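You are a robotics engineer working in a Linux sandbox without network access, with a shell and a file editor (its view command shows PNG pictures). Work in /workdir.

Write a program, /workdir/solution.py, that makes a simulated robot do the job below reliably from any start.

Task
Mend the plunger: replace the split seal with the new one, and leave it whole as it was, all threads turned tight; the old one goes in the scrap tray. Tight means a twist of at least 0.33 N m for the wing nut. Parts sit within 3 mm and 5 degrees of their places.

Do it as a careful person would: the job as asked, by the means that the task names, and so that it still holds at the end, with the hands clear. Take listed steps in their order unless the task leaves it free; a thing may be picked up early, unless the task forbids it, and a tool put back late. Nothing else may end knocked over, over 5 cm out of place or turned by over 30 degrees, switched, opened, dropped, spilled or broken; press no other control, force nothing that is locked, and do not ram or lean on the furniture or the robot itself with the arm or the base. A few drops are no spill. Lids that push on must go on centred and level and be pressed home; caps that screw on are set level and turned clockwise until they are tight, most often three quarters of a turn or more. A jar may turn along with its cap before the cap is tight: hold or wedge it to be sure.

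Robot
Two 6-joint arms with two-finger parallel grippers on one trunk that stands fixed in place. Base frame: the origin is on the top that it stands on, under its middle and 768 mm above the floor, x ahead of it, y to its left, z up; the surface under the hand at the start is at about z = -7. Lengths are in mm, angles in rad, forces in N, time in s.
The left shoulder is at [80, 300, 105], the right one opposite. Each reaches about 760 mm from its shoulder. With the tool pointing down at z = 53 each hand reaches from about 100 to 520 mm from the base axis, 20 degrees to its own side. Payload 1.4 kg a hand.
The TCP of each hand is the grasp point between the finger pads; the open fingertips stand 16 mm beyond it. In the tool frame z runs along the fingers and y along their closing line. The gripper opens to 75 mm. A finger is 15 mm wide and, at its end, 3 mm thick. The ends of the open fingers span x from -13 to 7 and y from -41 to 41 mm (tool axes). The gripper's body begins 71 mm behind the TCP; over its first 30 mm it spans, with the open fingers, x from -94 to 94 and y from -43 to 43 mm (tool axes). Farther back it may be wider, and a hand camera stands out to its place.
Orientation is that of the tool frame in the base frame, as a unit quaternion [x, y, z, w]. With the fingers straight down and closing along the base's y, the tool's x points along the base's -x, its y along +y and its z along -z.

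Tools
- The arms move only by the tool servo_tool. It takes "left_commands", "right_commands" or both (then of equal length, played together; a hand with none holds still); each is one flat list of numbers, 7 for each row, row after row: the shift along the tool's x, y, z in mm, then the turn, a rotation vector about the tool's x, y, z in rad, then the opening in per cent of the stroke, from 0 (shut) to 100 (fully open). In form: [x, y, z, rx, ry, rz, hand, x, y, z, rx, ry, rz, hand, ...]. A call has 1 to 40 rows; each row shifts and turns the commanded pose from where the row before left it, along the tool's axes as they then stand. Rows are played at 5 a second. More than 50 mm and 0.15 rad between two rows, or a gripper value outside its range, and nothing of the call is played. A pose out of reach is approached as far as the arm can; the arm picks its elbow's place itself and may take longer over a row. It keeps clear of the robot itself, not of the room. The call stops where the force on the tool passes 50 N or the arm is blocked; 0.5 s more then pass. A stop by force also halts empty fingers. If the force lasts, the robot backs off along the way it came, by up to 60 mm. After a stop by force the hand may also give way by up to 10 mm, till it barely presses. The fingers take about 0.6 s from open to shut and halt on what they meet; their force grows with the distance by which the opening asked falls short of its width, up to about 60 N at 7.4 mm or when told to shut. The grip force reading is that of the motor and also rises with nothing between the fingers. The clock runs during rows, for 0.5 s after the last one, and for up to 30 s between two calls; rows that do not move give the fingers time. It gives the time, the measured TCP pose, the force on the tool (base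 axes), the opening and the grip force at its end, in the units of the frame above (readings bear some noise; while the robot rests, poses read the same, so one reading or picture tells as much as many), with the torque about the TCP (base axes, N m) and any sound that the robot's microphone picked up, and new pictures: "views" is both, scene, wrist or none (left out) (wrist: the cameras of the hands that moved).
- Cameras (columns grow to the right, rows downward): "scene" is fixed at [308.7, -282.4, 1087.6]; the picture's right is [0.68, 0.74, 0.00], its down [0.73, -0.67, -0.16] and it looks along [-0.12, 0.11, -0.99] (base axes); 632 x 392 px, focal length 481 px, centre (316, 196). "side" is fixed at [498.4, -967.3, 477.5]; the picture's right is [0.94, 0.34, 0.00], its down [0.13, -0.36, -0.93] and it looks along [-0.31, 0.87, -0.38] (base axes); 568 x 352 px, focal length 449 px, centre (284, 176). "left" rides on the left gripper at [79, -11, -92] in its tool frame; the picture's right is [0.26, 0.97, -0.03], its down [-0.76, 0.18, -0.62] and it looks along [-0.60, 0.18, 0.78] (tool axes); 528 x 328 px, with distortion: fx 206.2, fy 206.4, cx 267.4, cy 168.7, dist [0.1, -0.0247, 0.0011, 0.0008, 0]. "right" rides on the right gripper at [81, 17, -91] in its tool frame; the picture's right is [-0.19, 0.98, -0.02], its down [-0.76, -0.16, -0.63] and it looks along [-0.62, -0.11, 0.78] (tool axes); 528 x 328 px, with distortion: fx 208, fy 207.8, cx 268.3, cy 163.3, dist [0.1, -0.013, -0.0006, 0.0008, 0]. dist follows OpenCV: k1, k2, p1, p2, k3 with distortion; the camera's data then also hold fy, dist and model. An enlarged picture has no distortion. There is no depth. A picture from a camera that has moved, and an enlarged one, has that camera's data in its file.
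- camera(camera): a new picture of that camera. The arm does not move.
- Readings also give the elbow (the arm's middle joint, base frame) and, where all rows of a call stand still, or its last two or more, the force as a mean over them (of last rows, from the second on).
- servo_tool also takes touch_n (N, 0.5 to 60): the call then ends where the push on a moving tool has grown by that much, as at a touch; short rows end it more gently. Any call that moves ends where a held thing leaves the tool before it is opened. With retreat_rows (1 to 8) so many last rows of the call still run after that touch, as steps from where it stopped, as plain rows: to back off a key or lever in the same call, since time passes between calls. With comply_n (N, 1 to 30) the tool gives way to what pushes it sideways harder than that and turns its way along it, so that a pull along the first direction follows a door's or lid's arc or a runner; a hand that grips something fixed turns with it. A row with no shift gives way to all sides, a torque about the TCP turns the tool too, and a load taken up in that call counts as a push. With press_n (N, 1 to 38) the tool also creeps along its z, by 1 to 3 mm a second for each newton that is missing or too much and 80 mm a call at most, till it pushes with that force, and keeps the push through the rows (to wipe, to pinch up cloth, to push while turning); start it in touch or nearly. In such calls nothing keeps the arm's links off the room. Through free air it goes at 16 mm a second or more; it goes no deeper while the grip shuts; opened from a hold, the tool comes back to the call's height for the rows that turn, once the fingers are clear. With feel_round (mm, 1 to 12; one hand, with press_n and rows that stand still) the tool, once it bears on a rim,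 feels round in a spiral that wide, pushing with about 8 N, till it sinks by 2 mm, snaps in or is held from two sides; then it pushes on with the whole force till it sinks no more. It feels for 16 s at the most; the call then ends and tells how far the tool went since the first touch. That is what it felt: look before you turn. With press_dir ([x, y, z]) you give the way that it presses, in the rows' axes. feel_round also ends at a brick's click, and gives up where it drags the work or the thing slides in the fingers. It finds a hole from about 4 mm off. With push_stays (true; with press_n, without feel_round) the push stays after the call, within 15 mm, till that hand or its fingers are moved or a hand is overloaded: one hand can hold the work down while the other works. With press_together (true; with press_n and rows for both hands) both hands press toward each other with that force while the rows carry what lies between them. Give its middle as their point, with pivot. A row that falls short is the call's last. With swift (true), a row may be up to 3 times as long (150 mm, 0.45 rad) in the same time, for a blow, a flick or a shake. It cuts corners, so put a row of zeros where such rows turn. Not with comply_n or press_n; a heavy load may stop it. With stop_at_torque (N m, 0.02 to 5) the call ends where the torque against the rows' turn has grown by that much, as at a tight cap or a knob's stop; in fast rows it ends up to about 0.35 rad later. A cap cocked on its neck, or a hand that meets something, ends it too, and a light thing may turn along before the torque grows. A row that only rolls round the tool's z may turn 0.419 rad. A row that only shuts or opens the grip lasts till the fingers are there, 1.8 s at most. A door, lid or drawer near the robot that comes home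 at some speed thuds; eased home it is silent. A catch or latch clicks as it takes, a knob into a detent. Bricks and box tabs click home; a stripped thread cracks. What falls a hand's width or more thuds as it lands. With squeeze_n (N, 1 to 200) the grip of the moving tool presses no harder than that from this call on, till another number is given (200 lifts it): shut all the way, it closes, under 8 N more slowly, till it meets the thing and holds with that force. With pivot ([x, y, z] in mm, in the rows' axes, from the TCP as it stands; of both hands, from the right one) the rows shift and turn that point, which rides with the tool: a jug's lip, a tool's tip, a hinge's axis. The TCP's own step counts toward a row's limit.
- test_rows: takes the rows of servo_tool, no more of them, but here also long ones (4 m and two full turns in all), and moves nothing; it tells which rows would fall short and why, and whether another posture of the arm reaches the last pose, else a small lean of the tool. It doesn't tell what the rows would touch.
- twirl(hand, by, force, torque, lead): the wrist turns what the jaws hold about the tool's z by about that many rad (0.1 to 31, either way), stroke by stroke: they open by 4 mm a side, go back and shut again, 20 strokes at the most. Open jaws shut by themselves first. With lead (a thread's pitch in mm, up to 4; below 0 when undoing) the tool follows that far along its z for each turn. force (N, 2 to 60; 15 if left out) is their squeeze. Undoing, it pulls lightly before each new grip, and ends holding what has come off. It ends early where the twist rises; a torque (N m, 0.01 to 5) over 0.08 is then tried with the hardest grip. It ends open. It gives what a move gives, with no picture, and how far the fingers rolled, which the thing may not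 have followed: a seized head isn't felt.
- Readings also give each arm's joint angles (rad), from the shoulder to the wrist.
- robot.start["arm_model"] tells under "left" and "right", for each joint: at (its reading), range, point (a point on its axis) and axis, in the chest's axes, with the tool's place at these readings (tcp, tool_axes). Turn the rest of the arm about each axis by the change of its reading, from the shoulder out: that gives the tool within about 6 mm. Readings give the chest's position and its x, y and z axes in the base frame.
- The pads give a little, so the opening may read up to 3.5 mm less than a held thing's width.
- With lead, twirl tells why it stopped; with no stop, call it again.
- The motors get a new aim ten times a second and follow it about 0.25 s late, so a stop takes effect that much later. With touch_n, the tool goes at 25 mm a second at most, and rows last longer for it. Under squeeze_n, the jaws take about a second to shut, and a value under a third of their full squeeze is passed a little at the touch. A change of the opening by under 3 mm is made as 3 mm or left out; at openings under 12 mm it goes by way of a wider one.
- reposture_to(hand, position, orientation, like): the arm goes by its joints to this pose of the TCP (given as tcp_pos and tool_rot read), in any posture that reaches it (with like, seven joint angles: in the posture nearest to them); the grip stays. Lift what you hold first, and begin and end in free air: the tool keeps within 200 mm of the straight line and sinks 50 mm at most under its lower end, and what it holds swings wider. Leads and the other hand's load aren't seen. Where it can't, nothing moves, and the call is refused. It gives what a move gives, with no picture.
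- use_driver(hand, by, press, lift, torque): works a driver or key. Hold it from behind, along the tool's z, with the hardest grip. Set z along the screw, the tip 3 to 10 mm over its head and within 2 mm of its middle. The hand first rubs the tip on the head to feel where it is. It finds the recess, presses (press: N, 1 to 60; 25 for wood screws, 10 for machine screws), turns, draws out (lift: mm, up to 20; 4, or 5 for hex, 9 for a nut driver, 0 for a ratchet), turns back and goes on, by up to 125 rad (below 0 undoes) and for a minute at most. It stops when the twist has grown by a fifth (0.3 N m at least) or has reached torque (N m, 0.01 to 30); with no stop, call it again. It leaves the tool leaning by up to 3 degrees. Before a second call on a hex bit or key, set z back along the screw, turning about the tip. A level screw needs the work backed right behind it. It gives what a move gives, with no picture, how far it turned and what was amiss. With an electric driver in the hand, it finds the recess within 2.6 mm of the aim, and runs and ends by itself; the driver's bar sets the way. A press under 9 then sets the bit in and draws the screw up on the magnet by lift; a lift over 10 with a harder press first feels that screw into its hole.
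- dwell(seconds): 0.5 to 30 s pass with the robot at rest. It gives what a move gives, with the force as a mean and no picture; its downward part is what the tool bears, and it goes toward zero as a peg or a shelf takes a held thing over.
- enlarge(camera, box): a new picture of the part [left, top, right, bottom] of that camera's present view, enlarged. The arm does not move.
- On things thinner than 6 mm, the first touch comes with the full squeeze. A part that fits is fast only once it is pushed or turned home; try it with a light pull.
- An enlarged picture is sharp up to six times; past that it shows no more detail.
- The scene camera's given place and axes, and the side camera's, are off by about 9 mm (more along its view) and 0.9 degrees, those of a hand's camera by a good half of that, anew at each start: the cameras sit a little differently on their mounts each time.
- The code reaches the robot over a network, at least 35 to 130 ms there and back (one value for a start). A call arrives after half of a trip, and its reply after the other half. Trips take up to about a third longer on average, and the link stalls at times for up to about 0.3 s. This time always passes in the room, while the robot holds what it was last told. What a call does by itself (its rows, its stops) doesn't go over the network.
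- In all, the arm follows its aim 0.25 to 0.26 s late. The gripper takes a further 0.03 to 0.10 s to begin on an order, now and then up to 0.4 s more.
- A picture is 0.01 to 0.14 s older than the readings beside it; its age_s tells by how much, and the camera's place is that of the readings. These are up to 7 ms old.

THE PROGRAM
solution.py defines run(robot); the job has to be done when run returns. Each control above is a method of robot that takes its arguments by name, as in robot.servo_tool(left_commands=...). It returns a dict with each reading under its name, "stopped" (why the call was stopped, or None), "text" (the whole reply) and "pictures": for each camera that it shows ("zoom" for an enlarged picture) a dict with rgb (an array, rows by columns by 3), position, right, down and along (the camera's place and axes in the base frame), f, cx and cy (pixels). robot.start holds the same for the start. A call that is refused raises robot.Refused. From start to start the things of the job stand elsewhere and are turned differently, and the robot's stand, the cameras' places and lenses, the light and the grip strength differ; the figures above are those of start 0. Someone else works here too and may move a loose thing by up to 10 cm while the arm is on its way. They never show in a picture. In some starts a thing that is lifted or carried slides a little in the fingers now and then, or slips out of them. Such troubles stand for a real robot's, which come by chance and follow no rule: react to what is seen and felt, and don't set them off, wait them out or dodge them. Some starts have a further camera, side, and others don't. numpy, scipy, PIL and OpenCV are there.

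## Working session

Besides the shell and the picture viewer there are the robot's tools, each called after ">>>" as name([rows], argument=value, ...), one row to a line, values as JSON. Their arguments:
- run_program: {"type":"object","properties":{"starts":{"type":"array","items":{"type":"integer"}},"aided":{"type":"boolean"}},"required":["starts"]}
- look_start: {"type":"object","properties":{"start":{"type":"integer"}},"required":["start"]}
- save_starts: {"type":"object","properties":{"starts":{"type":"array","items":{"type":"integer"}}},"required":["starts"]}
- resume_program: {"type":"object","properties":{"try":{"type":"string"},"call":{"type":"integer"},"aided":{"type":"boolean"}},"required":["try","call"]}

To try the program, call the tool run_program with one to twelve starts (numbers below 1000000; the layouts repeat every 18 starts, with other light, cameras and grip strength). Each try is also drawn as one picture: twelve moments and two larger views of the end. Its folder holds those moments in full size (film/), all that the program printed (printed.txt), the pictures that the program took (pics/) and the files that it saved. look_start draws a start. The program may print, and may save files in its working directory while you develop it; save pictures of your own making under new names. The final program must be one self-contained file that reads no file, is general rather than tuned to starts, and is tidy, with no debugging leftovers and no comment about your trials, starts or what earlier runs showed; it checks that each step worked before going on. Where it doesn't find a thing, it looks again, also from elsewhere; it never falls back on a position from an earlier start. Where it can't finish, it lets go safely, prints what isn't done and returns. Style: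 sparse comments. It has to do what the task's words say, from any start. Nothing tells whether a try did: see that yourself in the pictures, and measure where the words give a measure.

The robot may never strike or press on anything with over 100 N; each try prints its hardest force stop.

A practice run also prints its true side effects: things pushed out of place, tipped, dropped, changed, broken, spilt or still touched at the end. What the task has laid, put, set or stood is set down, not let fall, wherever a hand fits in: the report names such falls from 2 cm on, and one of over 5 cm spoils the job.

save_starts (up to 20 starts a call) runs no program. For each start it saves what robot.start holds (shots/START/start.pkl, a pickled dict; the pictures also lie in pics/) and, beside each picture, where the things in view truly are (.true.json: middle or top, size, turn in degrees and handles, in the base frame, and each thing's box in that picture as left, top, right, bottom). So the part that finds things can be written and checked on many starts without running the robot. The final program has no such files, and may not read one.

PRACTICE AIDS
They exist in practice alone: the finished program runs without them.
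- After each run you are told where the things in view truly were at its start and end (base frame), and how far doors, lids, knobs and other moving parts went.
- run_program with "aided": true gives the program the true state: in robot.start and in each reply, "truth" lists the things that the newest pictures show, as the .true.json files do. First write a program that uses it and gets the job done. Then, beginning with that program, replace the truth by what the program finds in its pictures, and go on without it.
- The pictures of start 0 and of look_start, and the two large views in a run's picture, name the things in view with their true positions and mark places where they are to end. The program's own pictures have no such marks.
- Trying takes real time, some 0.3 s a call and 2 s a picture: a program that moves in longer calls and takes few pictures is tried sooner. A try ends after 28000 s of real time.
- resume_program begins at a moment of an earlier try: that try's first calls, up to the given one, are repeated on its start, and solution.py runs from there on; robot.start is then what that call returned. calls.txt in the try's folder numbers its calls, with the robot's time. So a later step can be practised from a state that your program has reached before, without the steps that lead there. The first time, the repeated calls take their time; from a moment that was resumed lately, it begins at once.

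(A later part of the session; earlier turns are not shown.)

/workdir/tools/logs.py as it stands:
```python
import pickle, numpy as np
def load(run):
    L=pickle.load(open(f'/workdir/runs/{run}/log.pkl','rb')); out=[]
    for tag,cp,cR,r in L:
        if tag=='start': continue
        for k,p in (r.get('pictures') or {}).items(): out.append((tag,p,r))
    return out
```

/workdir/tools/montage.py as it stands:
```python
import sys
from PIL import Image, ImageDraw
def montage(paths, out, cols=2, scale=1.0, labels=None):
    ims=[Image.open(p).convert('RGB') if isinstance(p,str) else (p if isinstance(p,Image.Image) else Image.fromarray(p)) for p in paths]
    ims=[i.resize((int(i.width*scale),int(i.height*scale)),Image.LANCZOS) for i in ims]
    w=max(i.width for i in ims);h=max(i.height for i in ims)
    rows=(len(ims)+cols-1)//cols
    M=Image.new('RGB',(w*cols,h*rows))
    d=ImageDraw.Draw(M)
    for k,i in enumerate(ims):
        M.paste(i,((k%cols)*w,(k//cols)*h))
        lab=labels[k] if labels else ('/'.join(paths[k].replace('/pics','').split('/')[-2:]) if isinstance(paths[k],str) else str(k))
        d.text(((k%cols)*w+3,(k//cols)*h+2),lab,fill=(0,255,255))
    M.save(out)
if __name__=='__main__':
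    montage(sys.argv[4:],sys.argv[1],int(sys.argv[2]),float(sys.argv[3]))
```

```bash
cd /workdir && cat src/f_scene.py src/h_eyes.py
```

```text
# ---------------------------------------------------------------- the scene camera

# the shades of the leaflet's print from its top down, 0 for ink to 9 for paper
PRINT = np.pad([list(map(int, row)) for row in """
867776677777788999 898888799986799977 898699898888898988 984399996699995899 810136986699985899 985227975469975489
899988999899778788 899997996699888888 999899994499201006 998699841379203206 985579841116322237 998788888678888877
""".split()], 1, constant_values=2)


def zoom(robot, camera, eye, points=None, pad=0.0, screens=()):
    """An enlarged picture of these points with pad millimetres around them, or of the whole view."""
    lens = robot.start["pictures"][camera]
    size = np.array(np.shape(lens["rgb"])[1::-1])
    low, high = 0 * size, size
    if points is not None:
        local = apply(inv(eye), points)
        depth = np.maximum(local[:, 2:], 20)
        pixels, room = local[:, :2] / depth * lens["f"] + [lens["cx"], lens["cy"]], pad * lens["f"] / depth
        low, high = np.clip((pixels - room).min(0), 0, size - 50), np.clip((pixels + room).max(0), 50, size)
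    reply = robot.enlarge(camera=camera, box=[int(v) for v in (*low, *high)])
    return View(reply["pictures"]["zoom"], eye, screens)


def blur(image, sigma):
    return cv2.GaussianBlur(image.astype(np.float32), (0, 0), max(sigma, 0.3))


def disc(radius):
    return cv2.getStructuringElement(cv2.MORPH_ELLIPSE, (2 * max(int(round(radius)), 1) + 1,) * 2)


def peaks(image, least, apart):
    """The pixels of an image's local maxima, highest first."""
    v, u = np.nonzero((image > least) & (image == cv2.dilate(image, disc(apart))))
    return np.c_[u, v][np.argsort(-image[v, u])]


def find_leaflet(view, level):
    """The corners of the leaning leaflet and its stand, or None."""
    grain = view.grain(view.on_level(view.centre, level + 120))
    rows, columns = (np.ravel(k).astype(np.float32) for k in np.indices(PRINT.shape))
    across, up, shades = (columns - 9.5) / 18, (12.5 - rows) / 12, np.ravel(PRINT).astype(np.float32)
    usual, spread = np.array([415, 0.41, 255]), np.array([35, 0.025, 22])

    def sheets(crowd):
        x, y, yaw, width, run, height = crowd.T
        c, s = width * np.cos(yaw), width * np.sin(yaw)
        return np.c_[x, y, level + 0 * x], np.c_[c, s, 0 * x], np.c_[-s * run, c * run, height]

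    def likeness(crowd, image):
        foot, side, rise = sheets(crowd)
        axes = np.stack([foot - view.eye[:3, 3], side, rise], 1) @ view.eye[:3, :3]
        u, v, w = (axes[..., k].astype(np.float32) @ np.array([1 + 0 * up, across, up]) for k in range(3))
        found = cv2.remap(image, *((view.f * c / w + middle).astype(np.float32) for c, middle in zip((u, v), view.centre)),
                          cv2.INTER_NEAREST, borderValue=0)
        seen = (found != 0).astype(np.float32)
        n = seen.sum(1) + 1e-3
        mean, shade = found.sum(1) / n, seen @ shades / n
        spreads = ((found ** 2).sum(1) / n - mean ** 2 + 0.005) * (seen @ shades ** 2 / n - shade ** 2 + 0.5)
        return ((found @ shades / n - mean * shade) / np.sqrt(spreads) * (n / len(shades)) ** 0.3
                - 0.004 * (((crowd[:, 3:] - usual) / spread) ** 2).sum(1))

    dice = np.random.default_rng(0)
    feet = view.on_level(dice.uniform(0, view.size, (80000, 2)), level)
    crowd = np.c_[feet[:, :2], dice.uniform(-np.pi, np.pi, len(feet)), dice.normal(usual, spread / 2, (len(feet), 3))]
    for sigma, rounds in ((14, 2), (8, 14)):
        image = np.where(view.hidden, np.float32(0), blur(view.tones[..., 0], sigma / grain))
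        crowd, score = evolve(lambda tried: np.concatenate([likeness(part, image) for part in np.array_split(tried, 20)]),
                              crowd, rounds)
        best = crowd[:1]
        crowd = np.repeat(crowd[:50], 200, 0) + dice.normal(0, [12, 12, 0.07, *spread / 2], (10000, 6))
    foot, side, rise = (v[0] for v in sheets(best))
    say('leaflet', score, best[0])  # DEBUG
    if score < 0.45:
        return None
    nearer = rise + 25 * unit(view.eye[:3, 3] - foot - rise)
    return np.array([foot + a * side + b for a in (-0.5, 0.5) for b in (0, nearer, rise * [1.15, 1.15, 0])])


def find_tray(view, p, sizes):
    """The pose and size of the red oblong near p, or None."""
    redness = view.tones[..., 1] - np.percentile(view.tones[..., 1], 25)
    evidence, cell = np.clip((redness - 0.17) / 0.05, view.hidden - 1.0, 1), 3
    grid = np.dstack([*np.mgrid[-64:64, -64:64] + 0.5, np.zeros((128, 128))]) * cell
    found = []
    for yaw in np.arange(0, 180, 3) * DEG:
        T = pose(p) @ spin(yaw)
        total = cv2.integral(np.minimum(*(view.sample(evidence, apply(T, grid + z * Z)) for z in (5, 23))))
        for size in sizes:
            m, n = np.rint(np.divide(size, cell)).astype(int)
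            sums = total[m:, n:] - total[m:, :-n] - total[:-m, n:] + total[:-m, :-n]
            corner = np.argwhere(sums > sums.max() - 5).mean(0)
            found.append((sums.max(), T @ pose([*(corner + [m / 2, n / 2] - 64) * cell, 0]), size))
    score, T, size = max(found, key=lambda entry: entry[0])
    say('tray', T[:3, 3], heading(T) / DEG, size, score * cell ** 2 / np.prod(size))  # DEBUG
    shot('tray', view, clouds=[apply(T, block(*size, 0, 25))])  # DEBUG
    return (T, size) if score * cell ** 2 > 0.5 * np.prod(size) else None


class Scene:
    """Finds things from above. The whole view keeps, for each pixel, the last tones that no arm hid."""

    def __init__(self, robot, bench):
        self.robot, self.bench = robot, bench
        self.eye, self.whole = camera_pose(robot.start["pictures"]["scene"]), None
        self.refresh()

    def view(self, points=None, pad=0.0):
        view = zoom(self.robot, "scene", self.eye, points, pad)
        mask = np.zeros(view.hidden.shape, np.uint8)
        for arm in self.bench.arms:
            (centres,), radii = arm.balls(arm.q, arm.width)
            for pixel, radius in zip(view.project(centres), (radii + 15) / np.maximum(view.grain(centres), 0.1)):
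                cv2.circle(mask, [int(v) for v in pixel], int(radius), 1, -1)
        view.hidden = mask > 0
        return view

    def refresh(self):
        view, bench = self.view(), self.bench
        self.middle = view.on_level(view.centre, bench.level)
        self.grain = view.grain(self.middle)
        table = (np.linalg.norm(view.ground(bench.level) - self.middle, axis=2) < 280) & ~view.hidden
        view.tones -= np.median(view.tones[table], axis=0)
        self.latest = view.hidden.copy()
        if self.whole:
            kept = view.hidden & ~self.whole.hidden
            view.tones[kept] = self.whole.tones[kept]
            view.hidden &= ~kept
        self.whole = view
        leaflet = find_leaflet(view, bench.level)
        bench.leaflet = bench.leaflet if leaflet is None else leaflet
        green = (view.tones[..., 1] < -0.15) & (np.abs(view.tones[..., 2]) < -view.tones[..., 1])
        bench.tall_things = self.columns(green, 290)
        shot('scene', view, clouds=[s.corners for s in bench.solids()])  # DEBUG

    def columns(self, mask, height):
        """The corners of all the room that the blobs of a mask can take up, if they are no higher than that."""
        contours, _ = cv2.findContours(mask.astype(np.uint8), cv2.RETR_EXTERNAL, cv2.CHAIN_APPROX_SIMPLE)
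        boxes = [cv2.boxPoints(cv2.minAreaRect(c)) for c in contours if 25 < cv2.contourArea(c) ** 0.5 * self.grain < 400]
        return [np.vstack([self.whole.on_level(box, self.bench.level + z) for z in (0, height)]) for box in boxes]

    def spots(self, image, least, apart, known):
        """Where an image of the whole view peaks within the arms' reach, off the known solids."""
        covered = self.whole.covered([s.corners for s in self.bench.solids() if s.name in known])
        image = np.where(cv2.dilate(covered.astype(np.uint8), disc(8 / self.grain)) > 0, 0, image).astype(np.float32)
        places = self.whole.on_level(peaks(blur(image, 10 / self.grain), least, apart / self.grain), self.bench.level + 15)
        return [p - 15 * Z for p in places if min(arm.radius(p) for arm in self.bench.arms) < 700
                and norm(p - self.middle) < 600]

    def warmth(self):
        return cv2.morphologyEx(self.whole.tones[..., 1:].sum(2), cv2.MORPH_TOPHAT, disc(80 / self.grain))

    def find_tray(self):
        bench = self.bench
        sizes = list(itertools.product(range(105, 160, 3), range(87, 135, 3)))
        for p in self.spots(cv2.erode(self.whole.tones[..., 1], disc(20 / self.grain)), 0.17, 90, ["leaflet"])[:3]:
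            found = find_tray(self.view([p], 150), p, sizes)
            if found:
                bench.tray, bench.tray_size = found
                return True
        return False

    def find_plunger(self):
        bench = self.bench
        stack = [bench.old, bench.follower]
        for part in stack:
            part.put(POST, bench.seat(part))
        spots = self.spots(np.minimum(self.warmth(), 0.25), 0.1, 60, ["leaflet", "tray"])
        for p in sorted(spots[:8], key=lambda spot: norm(spot - self.middle))[:5]:
            view = self.view([p], 150)
            choices = [(pose(p) @ spin(a), s) for a in np.arange(0, 180, 7.5) * DEG for s in (0.82, 0.9, 0.98, 1.07)]
            for _, k, shift in sweep(view, [[Body(STAND, T, (s, s, 1))] for T, s in choices], 90, 5)[:1]:
                rough, s = nudge(choices[k][0], shift), choices[k][1]

                def build(x):
                    T, size = nudge(rough, x[:2]) @ spin(x[2]), np.array([s + x[3], s + x[3], 1.03 + x[4]])
                    return [Body(STAND, T, size)] + [Body(b.shape, T @ pose(b.seat * size * Z), size) for b in stack]

                x, met = locate([view], build, [4, 4, 0.06, 0.04, 0.08], (4, 2), 1.1)
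                say('plunger', nudge(rough, x[:2])[:3, 3], s + x[3], 1.03 + x[4], _, met)  # DEBUG
                shot('plunger', view, build(x))  # DEBUG
                if met > 0.62 and not view.hidden[tuple(view.project(rough[:3, 3]).astype(int).clip(0, view.size - 1)[::-1])]:
                    bench.W, bench.size = nudge(rough, x[:2]) @ spin(x[2]), np.array([s + x[3], s + x[3], 1.03 + x[4]])
                    for part in (*stack, bench.nut):
                        part.put(POST, bench.seat(part))
                    return True
        return False

    def find_new_seal(self):
        bench = self.bench
        for p in self.spots(self.warmth(), 0.15, 40, ["leaflet", "tray", "plunger"])[:3]:
            view = self.view([p], 90)
            for _, _, shift in sweep(view, [[bench.body(bench.new, pose(p))]], 30, 3)[:1]:

                def build(x):
                    return [Body(SEAL, nudge(pose(p + shift), x[:2]), bench.size * (1 + x[2]))]

                x, met = locate([view], build, [3, 3, 0.02], (2,), 1.2)
                say('new seal', p + shift, x, met)  # DEBUG
                shot('seal', view, build(x))  # DEBUG
                if met > 0.55:
                    bench.new.put(LYING, nudge(pose(p + shift), x[:2]))
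                    return True
        return False

    def room(self, places):
        """How far the bench was seen bare around each of these places."""
        tones = cv2.medianBlur(self.whole.tones, 5)
        rough = cv2.morphologyEx(tones[..., 0], cv2.MORPH_GRADIENT, disc(2)) > 0.13
        tinted = cv2.erode(np.linalg.norm(tones[..., 1:], axis=2), disc(9 / self.grain)) > 0.055
        bare = np.pad(~(rough | tinted | self.whole.hidden)[1:-1, 1:-1], 1).astype(np.uint8)
        u, v = self.whole.project(places).astype(int).clip(0, self.whole.size - 1).T
        cv2.imwrite('bare.png', bare * 255)  # DEBUG
        return cv2.distanceTransform(bare, cv2.DIST_L2, 5)[v, u] * self.grain

    def align(self, motion):
        """Carry the camera, and what it alone has shown, along with a correction of the plunger's pose."""
        bench = self.bench
        self.eye = self.whole.eye = motion @ self.eye
        bench.tall_things = [apply(motion, corners) for corners in bench.tall_things]
        if bench.leaflet is not None:
            bench.leaflet = apply(motion, bench.leaflet)
        if bench.tray is not None:
            bench.tray = motion @ bench.tray
        for part in bench.at(LYING):
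            part.T = motion @ part.T


# ---------------------------------------------------------------- the working hand's camera

class HandCamera:
    """Measures things close up, and learns from the plunger how the arm and this camera truly stand."""

    def __init__(self, robot, bench):
        self.robot, self.bench, self.arm = robot, bench, bench.arm
        self.rough, self.mount, self.mount_met = bench.W, self.arm.mount, 0.0
        self.given_mount, self.looks, self.proportions = self.arm.mount, [], []

    def view(self, points=None, pad=0.0):
        arm = self.arm
        view = zoom(self.robot, arm.side, arm.T @ arm.mount, points, pad, fingers(arm.T, arm.width))
        keep('view', rgb=view.rgb, f=view.f, centre=view.centre, eye=view.eye, T=arm.T, w=arm.width, size=self.bench.size, W=self.bench.W, level=self.bench.level, parts=[(p.place, p.T) for p in self.bench.parts], truth=dict(self.robot.truth))  # DEBUG
        return view

    def learn_mount(self):
        """Find how the camera sits on the gripper from the fingers' outlines."""
        arm = self.arm
        view = self.view(apply(arm.T, block(1, arm.width + 10, -25, TIP)), 12)
        view.eye, view.screens = self.given_mount, []

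        def build(x):
            return fingers(view.eye @ inv(nudge(view.eye, x)), arm.width)

        x, met = locate([view], build, [3.5, 3.5, 3.5, 0.005, 0.005, 0.005], (4, 2, 1), 0.35)
        say('fingers', six(x), met)  # DEBUG
        shot('fingers', view, build(x))  # DEBUG
        if met > max(self.mount_met, 0.5):
            arm.mount = self.mount = nudge(view.eye, x)
            self.mount_met = met

    def plunger_points(self):
        bench = self.bench
        points = apply(bench.W, np.vstack([OBLONG * [60, 36, 8], OBLONG * [16, 16, 122]]) * bench.size)
        return np.vstack([points] + [bench.hull(part, bench.pose(part)) for part in bench.at(HELD)])

    def shifted(self, W, x):
        top = pose(90 * self.bench.size * Z)
        return nudge(W @ top, x) @ inv(top)

    def study(self):
        """Look at the whole plunger to learn from it. True if it was made out."""
        bench, first = self.bench, not self.looks
        if self.mount_met < 0.85:
            self.learn_mount()
        W, stack = bench.W, [bench.old, bench.follower]
        views = [self.view(self.plunger_points(), 45 if first else 16)]
        if first:
            poses = [nudge(W, dz * Z) @ spin(a * DEG) for a in (-10, -5, 0, 5, 10) for dz in (-14, 0, 14)]
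            for _, k, shift in sweep(views[0], [bench.plunger(T, []) for T in poses], 60, 5)[:1]:
                W = nudge(poses[k], shift)
        else:
            views.append(self.view(apply(W, block(40, 40, 72, 115) * bench.size), 8))

        def build(x):
            return bench.plunger(self.shifted(W, x[:6]), stack, 1 + x[6])

        spread = [6, 6, 6, 0.035, 0.035, 0.05, 0.07] if first else [4, 4, 3, 0.02, 0.02, 0.02, 0.02]
        x, met = locate(views, build, spread, within=0.8 if first else 0.5)
        say('study', six(gap(bench.W, self.shifted(W, x[:6]))), bench.size[2] * (1 + x[6]), met)  # DEBUG
        shot('study', views[0], build(x))  # DEBUG
        if met < 0.62:
            return False
        seen = inv(self.shifted(W, x[:6])) @ views[0].eye
        self.looks.append((self.arm.q, seen[:3, :3], seen[:3, 3] / bench.size[0], 2.0 if first else 1.0))
        self.proportions.append(bench.size[2] / bench.size[0] * (1 + x[6]))
        self.learn()
        return True

    def learn(self):
        """Fit the joints' offsets, the camera's mount and the plunger's place and size to all looks so far."""
        bench, arm = self.bench, self.arm
        loose = 0.4 if self.mount_met else 3.5
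        spread = np.r_[np.array([1.2, 0.8, 1, 1.4, 1.4, 2.7]) * DEG, [loose] * 3, [0.003] * 3, 20, 20, 6, 0.05, 0.05]

        def unpack(y):
            y = y * spread
            return y[:6], nudge(np.eye(4), y[6:12]) @ self.mount, nudge(self.rough, y[12:15]) @ spin(y[15]), 1 + y[16]

        def misses(y):
            offsets, mount, W, larger = unpack(y)
            return np.concatenate([gap(arm.chain.tool(q + offsets), W @ pose(p * bench.size[0] * larger, R) @ inv(mount))
                                   / [0.6, 0.6, 0.6, 0.003, 0.003, 0.004] / doubt for q, R, p, doubt in self.looks] + [y])

        solution = least_squares(misses, np.zeros(len(spread)))
        arm.offsets, arm.mount, bench.W, larger = unpack(solution.x)
        bench.size = bench.size[0] * larger * np.array([1, 1, np.median(self.proportions[1:] or self.proportions)])
        bench.level = bench.W[2, 3]
        for part in bench.at(POST):
            part.T = bench.seat(part)
        say('learnt', arm.offsets / DEG, bench.W[:3, 3], bench.size, solution.cost)  # DEBUG

    def inspect(self, part):
        """Measure how a part sits on the plunger, or in the hand over it.

        Returns the plunger's pose as seen from here, and whether the part was made out."""
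        bench, held = self.bench, part.place == HELD
        view = self.view(self.plunger_points(), 8)
        below = [other for other in bench.at(POST) if other is not part]
        view.screens.append(bench.body(part, bench.pose(part)))
        x, met = locate([view], lambda x: bench.plunger(self.shifted(bench.W, x), below), [2, 2, 2, 0.01, 0.01, 0.01], (3, 1.5))
        W = self.shifted(bench.W, x)
        view.screens[2:] = bench.plunger(W, below)
        if met < 0.6:
            shot('BADplunger', view, view.screens[2:])  # DEBUG
            raise Trouble("the plunger is not where it was")
        T, part_met = self.in_hand(view, part) if held else self.on_post(view, part, W)
        shot('inspect', view, view.screens[2:] + [bench.body(part, T)])  # DEBUG
        say('inspect', part.name, part.place, six(x[:6]), f'{met:.2f} {part_met:.2f}', 'off seat', six(gap(W @ bench.seat(part), T)))  # DEBUG
        if part_met > 0.6:
            part.T = inv(self.arm.T if held else W) @ T
        return W, part_met > 0.6

    def on_post(self, view, part, W):
        """A part's pose on the post, square on its axis unless a cocked one suits clearly better."""
        bench = self.bench
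        poses = [W @ pose(z * bench.size * Z) for z in np.arange(part.seat, STUD_TOP, 2)]
        turns = 0.15 if part is bench.nut else 0.001
        cocked, cocked_met = self.match(view, part, poses, 0.8, [0.6, 0.6, 1.5, 0.04, 0.04, turns])
        local = inv(W) @ cocked

        def place(x):
            return W @ pose((local[2, 3] + x[0]) * Z) @ spin(heading(local) + x[1])

        x, met = locate([view], lambda x: [bench.body(part, place(x))], [2, turns], (1.5, 0.8), 0.6)
        return place(x) if met > min(cocked_met - 0.1, 0.65) else cocked, max(met, cocked_met)

    def match(self, view, part, poses, reach, spread, yaws=None):
        """The pose of a part within reach of one of these poses, at any yaw, and the share of its edges met."""
        bench = self.bench
        if yaws is None:
            yaws = np.arange(0, 180, 7.5) * DEG if part is bench.nut else [0]
        poses = [T @ spin(a) for T in poses for a in yaws]
        found = [(poses[0], 0.0)]
        for _, k, shift in sweep(view, [[bench.body(part, T)] for T in poses], reach, 1.5)[:3]:
            rough = nudge(poses[k], shift)
            x, met = locate([view], lambda x: [bench.body(part, nudge(rough, x))], spread, (1.5, 0.8))
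            found.append((nudge(rough, x), met))
            if met > 0.8:
                break
        return max(found, key=lambda entry: entry[1])

    def in_hand(self, view, part):
        T = self.bench.pose(part)
        spread = [1.2, 1.2, 1.5, 0.03, 0.03, 0.08 if part is self.bench.nut else 0.001]
        yaws = np.arange(-28, 29, 7) * DEG if part is self.bench.nut else [0]
        found = self.match(view, part, [T], 4, spread, yaws)
        if found[1] < 0.72:
            pads, axis = apply(self.arm.T, 10 * Z), self.arm.T[:3, 1]
            poses = [nudge(about(pads, a * DEG * axis) @ T, dz * Z) for a in range(-90, 91, 10) for dz in (0, -5)]
            found = max(found, self.match(view, part, poses, 12, np.multiply(spread, 2), yaws[::2]), key=lambda e: e[1])
        return found

    def check_grip(self, part):
        """Measure how a part sits in the hand. True if it was made out."""
        view = self.view(self.bench.hull(part, self.bench.pose(part)), 10)
        T, met = self.in_hand(view, part)
        say('held', part.name, six(gap(np.eye(4), pose(R=DOWN) @ inv(self.arm.T) @ T)), f'{met:.2f}')  # DEBUG
        shot('held', view, [self.bench.body(part, T)])  # DEBUG
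        if met > 0.6:
            part.T = inv(self.arm.T) @ T
        return met > 0.6

    def sight(self, part):
        """Measure a part that lies about where it is thought to. True if it was made out."""
        bench = self.bench
        view = self.view([bench.middle(part, part.T)], 52)
        view.screens += bench.plunger(bench.W, bench.at(POST))
        spread = [2, 2, 3, 0.015, 0.015, 0.08 if part is bench.nut else 0.001]
        T, met = self.match(view, part, [part.T], 35, spread)
        say('sight', part.name, T[:3, 3], six(gap(part.T, T)), f'{met:.2f}')  # DEBUG
        shot('sight', view, [bench.body(part, T)])  # DEBUG
        if met > 0.6:
            part.put(LYING, T)
        return met > 0.6

    def sight_tray(self):
        arm, bench = self.arm, self.bench
        view = self.view()
        blades = [[(x, side * (arm.width / 2 + y), z) for z, back, front, thick in FINGER for x in (back, front)
                   for y in (0, thick)] for side in (1, -1)]
        view.hidden = view.covered([apply(arm.T, blade) for blade in blades]
                                   + [bench.hull(part, bench.pose(part)) for part in bench.at(HELD)]
                                   + [solid.corners for solid in bench.solids() if solid.name == "plunger"])
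        found = find_tray(view, bench.tray[:3, 3], [bench.tray_size])
        if found:
            bench.tray = found[0]
        return bool(found)
```

```bash
cd /workdir && for n in 13 17 7 6; do echo == $n; grep -v '^   #' runs/018_start$n/log.txt | awk '/STEP take the follower/{f=1} f' | cut -c1-170; done; ls runs/018_start13 | tail -20; cat tools/lg.sh; cat tools/lib.py
```

```text
== 13
STEP take the follower off
choose [235.56 167.04 123.02] 0 7 15
travel [235.56 167.04 123.02] 256 29
inspect follower on the post [-0.7 -0.5 -0.2 | -0.2 0.1 0.1] 0.92 0.96 off seat [0.0 0.0 0.4 | 0.0 0.0 0.0]
held follower [-1.0 -0.2 -29.7 | -0.1 0.5 86.9] 0.85
choose [96.71 92.47 29.12] 0 523 60
park room [ 81.02  86.38  98.29  72.7   98.6   99.54  82.24  75.55  92.24  80.18 118.29  92.24]
travel [96.71 92.47 54.12] 194 21
sight follower [96.26 93.43  6.35] [-0.3 0.5 0.4 | -0.4 0.5 -0.0] 0.86
STEP put the split seal in the scrap tray
choose [235.56 167.04 123.02] 0 7 15
travel [235.56 167.04 123.02] 202 18
inspect split seal on the post [-0.3 -0.1 -0.4 | -0.2 0.0 0.1] 0.87 0.22 off seat [-0.0 -0.0 -3.8 | 0.0 0.0 0.0]
== 17
STEP take the follower off
choose [ 403.9  -256.49  130.04] 0 8 15
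travel [ 403.9  -256.49  130.04] 182 20
inspect follower on the post [-0.6 -0.3 -0.5 | 0.1 0.1 -0.1] 0.89 0.98 off seat [0.0 -0.0 0.1 | -0.0 0.0 -0.0]
held follower [-1.0 0.0 -31.2 | 0.1 -0.0 134.2] 0.90
choose [ 405.22 -483.45   28.18] 0 530 60
park room [ 82.07 107.61 106.61  85.27 101.53  82.72  77.78 104.62 118.07  69.76  75.08  86.54]
travel [ 405.22 -483.45   53.18] 200 26
sight follower [ 404.11 -483.38    0.78] [-0.2 -0.4 0.8 | -0.4 0.3 -0.0] 0.86
STEP put the split seal in the scrap tray
choose [ 403.9  -256.49  130.04] 0 8 15
travel [ 403.9  -256.49  130.04] 184 20
inspect split seal on the post [-0.7 0.2 -0.2 | 0.1 -0.1 0.0] 0.84 0.23 off seat [0.0 0.0 -2.4 | 0.0 0.0 -0.0]
== 7
STEP take the follower off
choose [ 213.7  -235.    113.31] -30 134 15
travel [ 213.7  -235.    113.31] 164 10
inspect follower on the post [-0.2 0.2 -0.1 | 0.1 0.2 -0.0] 0.90 0.97 off seat [0.0 -0.0 0.3 | -0.0 0.0 -0.0]
== 6
STEP take the follower off
choose [233.48 -36.32 121.67] 0 0 15
travel [233.48 -36.32 121.67] 214 12
inspect follower on the post [-1.3 -0.0 -0.3 | -0.2 0.1 0.1] 0.89 0.92 off seat [0.0 0.0 0.3 | 0.0 0.0 0.0]
held follower [0.3 0.4 -29.4 | 0.5 0.1 33.4] 0.87
choose [110.86 -96.47  24.19] 0 506 60
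park room [78.65 71.34 60.58 61.87 65.48 66.04 58.66 61.31 58.7  56.7  54.26 57.65]
travel [110.86 -96.47  49.19] 185 20
sight follower [109.81 -96.43  -4.57] [0.6 -0.1 -0.1 | 0.2 0.5 0.0] 0.93
STEP put the split seal in the scrap tray
choose [233.48 -36.32 121.67] 0 0 15
travel [233.48 -36.32 121.67] 179 12
inspect split seal on the post [-0.6 -0.9 0.0 | -0.0 0.2 -0.1] 0.86 0.50 off seat [0.1 0.0 22.2 | 0.0 0.0 0.0]
v009_23_study.jpg
v010_28_study.jpg
v011_33_inspect.jpg
v012_35_inspect.jpg
v013_44_inspect.jpg
v014_52_inspect.jpg
v015_60_inspect.jpg
v016_68_inspect.jpg
v017_76_inspect.jpg
v018_85_inspect.jpg
v019_94_inspect.jpg
v020_102_inspect.jpg
v021_110_inspect.jpg
v022_118_inspect.jpg
v023_124_held.jpg
v024_135_sight.jpg
v025_139_inspect.jpg
v026_150_held.jpg
v027_160_sight.jpg
v028_164_inspect.jpg
# usage: lg.sh rundir from to  (compact log between call numbers)
awk -v a=$2 -v b=$3 '/^   #/{n=substr($1,2)+0} n>=a&&n<=b' /workdir/runs/$1/log.txt | sed -E "s/ t=[0-9]+ / /; s/<[a-z_<>]+ n=[0-9]+//; s/ \| [-0-9. ]+\] F/] F/; s/ T=\[ *[^ ]+ +[^ ]+ +([^] ]+) *\]/ Tz=\1/; s/\{'name.*'yaw': ([-0-9.]+).*'foot_top_z': (\[[^]]*\]).*/ yaw \1 \2/; s/([0-9]\.[0-9]{2})[0-9]+/\1/g; s/ +/ /g" | cut -c1-${4:-170}
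import sys,glob,time,pickle; sys.path[:0]=['/workdir/tools','/workdir/exp']
from logs import load; from montage import montage; from truths import truth,start
for _f in sorted(glob.glob('/workdir/src/*.py')): exec(compile(open(_f).read(),_f,'exec'))
np.set_printoptions(precision=2, suppress=True, linewidth=200)
def kept(run):
    out=[]
    with open(f'/workdir/runs/{run}/keep.pkl','rb') as f:
        try:
            while 1: out.append(pickle.load(f))
        except EOFError: return out
class Fake:
    def __init__(s,n): s.start=start(n)
```

```bash
cd /workdir && python3 tools/montage.py /tmp/m.png 3 1 runs/018_start13/v025* runs/018_start13/v026* runs/018_start13/v027* $(ls runs/018_start17/v*.jpg | tail -4 | head -3) $(ls runs/018_start6/v*.jpg | tail -4 | sed -n '1p;2p;4p'); sh tools/lg.sh 018_start13 138 151; tail -12 runs/018_start7/log.txt | cut -c1-330; cat runs/018_start7/printed.txt
```

```text
 #138 travel p=[235.6 166.8 123.9] roll=0 err=[-0.0 -0.3 0.9] F=[0.4 0.3 0. ] Tz=-0.02 w=75.0 g=0.0 
inspect follower on the post [-0.7 -0.5 -0.2 | -0.2 0.1 0.1] 0.92 0.96 off seat [0.0 0.0 0.4 | 0.0 0.0 0.0]
 #140 jaws p=[235.3 166.6 123.9] roll=0 err=[-0.3 -0.3 0.4] F=[ 1.5 1. -1. ] Tz=0.02 w=36.8 g=0.0 
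 #141 settle p=[235.5 166.1 96.4] roll=0 err=[0.5 -0.4 0.5] F=[-0.3 0.6 0.3] Tz=-0.01 w=36.8 g=0.2 
 #142 settle p=[235. 165.8 96.5] roll=0 err=[0.1 -0.7 0.5] F=[-0.5 -0.2 0.6] Tz=0.01 w=36.8 g=0.0 
 #143 settle p=[234.2 166.5 94.9] roll=0 err=[-0.8 -0.1 -1.1] F=[ 1.1 -0.2 0.9] Tz=0.03 w=36.8 g=0.1 
 #144 settle p=[234.5 167. 94.8] roll=0 err=[-0.4 0.5 -1.1] F=[-0.5 -0.8 0.6] Tz=0.01 w=36.8 g=0.0 
 #145 settle p=[234.7 167.4 95.5] roll=-0 err=[-0.2 0.9 -0.4] F=[ 1.1 -2.4 1.1] Tz=0.04 w=36.8 g=0.1 
 #146 settle p=[235.8 166.2 96.2] roll=-0 err=[0.8 -0.4 0.2] F=[-1.3 0.9 0.2] Tz=0.01 w=36.8 g=0.0 
 #147 settle p=[235.8 166.2 96.2] roll=-0 err=[0.8 -0.3 0.2] F=[-0.6 0. 0.3] Tz=0.05 w=36.8 g=0.0 
 #148 jaws p=[235.4 165.8 96.2] roll=-0 err=[0.4 -0.7 0.2] F=[ 1.1 0.4 -0.1] Tz=-0.01 w=26.4 g=35.5 {'squeeze_n': 40.0} 
 #149 rise p=[235.5 166. 139.8] roll=0 err=[0.5 -0.6 -2.8] F=[-0.4 -0.5 -1.4] Tz=0. w=26.4 g=34.8 
held follower [-1.0 -0.2 -29.7 | -0.1 0.5 86.9] 0.85
choose [96.71 92.47 29.12] 0 523 60
park room [ 81.02 86.38 98.29 72.7 98.6 99.54 82.24 75.55 92.24 80.18 118.29 92.24]
travel [96.71 92.47 54.12] 194 21
   #113 t=192 rise<release n=7 p=[ 349.7 -195.5   43.4] roll=-0 err=[-2.8 -1.5 -4.2 | -0.1 0.6 -0.2] F=[ 0.9  1.1 -2. ] T=[ 0.02 -0.02 -0.04] w=27.7 g=0.1   
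sight wing nut [ 349.37 -195.97   -5.25] [-0.6 -0.7 0.1 | 0.1 0.1 -0.1] 0.87
STEP take the follower off
choose [ 213.7  -235.    113.31] -30 134 15
travel [ 213.7  -235.    113.31] 164 10
   #117 t=196 travel<over_post n=10 p=[ 213.6 -233.7  113.1] roll=-30 err=[-0.1 1.4 -0.2 | 0.3 -0.1 0.2] F=[ 0.5  0.8 -0.4] T=[-0.02 -0.02  0.  ] w=75.0 g=0.1   
inspect follower on the post [-0.2 0.2 -0.1 | 0.1 0.2 -0.0] 0.90 0.97 off seat [0.0 -0.0 0.3 | -0.0 0.0 -0.0]
   #119 t=198 jaws<grip_on_post n=2 p=[ 211.7 -234.6  112.7] roll=-30 err=[-1.9 -0.3 -0.4 | 0.1 0.1 -0.1] F=[ 0.3 -1.2  0.2] T=[-0.01  0.04 -0.02] w=34.7 g=0.0   
   #120 t=199 settle<grip_on_post n=3 p=[ 211.6 -236.    87.8] roll=-30 err=[-2.0 -1.0 0.6 | 0.2 0.1 0.0] F=[-0.2 -0.2  1. ] T=[-0.03  0.01  0.03] w=34.7 g=0.0   
   #121 t=200 settle<grip_on_post n=1 p=[ 213.3 -235.1   86.6] roll=-31 err=[-0.3 -0.2 -0.6 | 0.0 -0.2 -0.5] F=[-1.  -1.   0.7] T=[ 0.01  0.   -0.01] w=34.7 g=0.4   
   #122 t=202 jaws<close_on n=2 p=[ 213.3 -235.3   86.5] roll=-30 err=[-0.3 -0.3 -0.7 | 0.0 0.3 -0.4] F=[ 0.6  0.5 -0.3] T=[-0.03  0.07 -0.01] w=24.9 g=33.4 {'squeeze_n': 40.0}  
   #123 t=205 rise<lift_off n=16 p=[ 212.2 -233.9  124.2] roll=-31 err=[-1.5 0.9 -8.0 | 0.1 0.5 -0.3] F=[ 1.3  1.1 -0.3] T=[ 0.05  0.02 -0.02] w=0.0 g=12.8  stopped in row 14 (right hand): the held thing left the tool; the commanded pose is now the measured one 
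Not done: take the follower off. Reason: the follower is not in the fingers as it should be.
```

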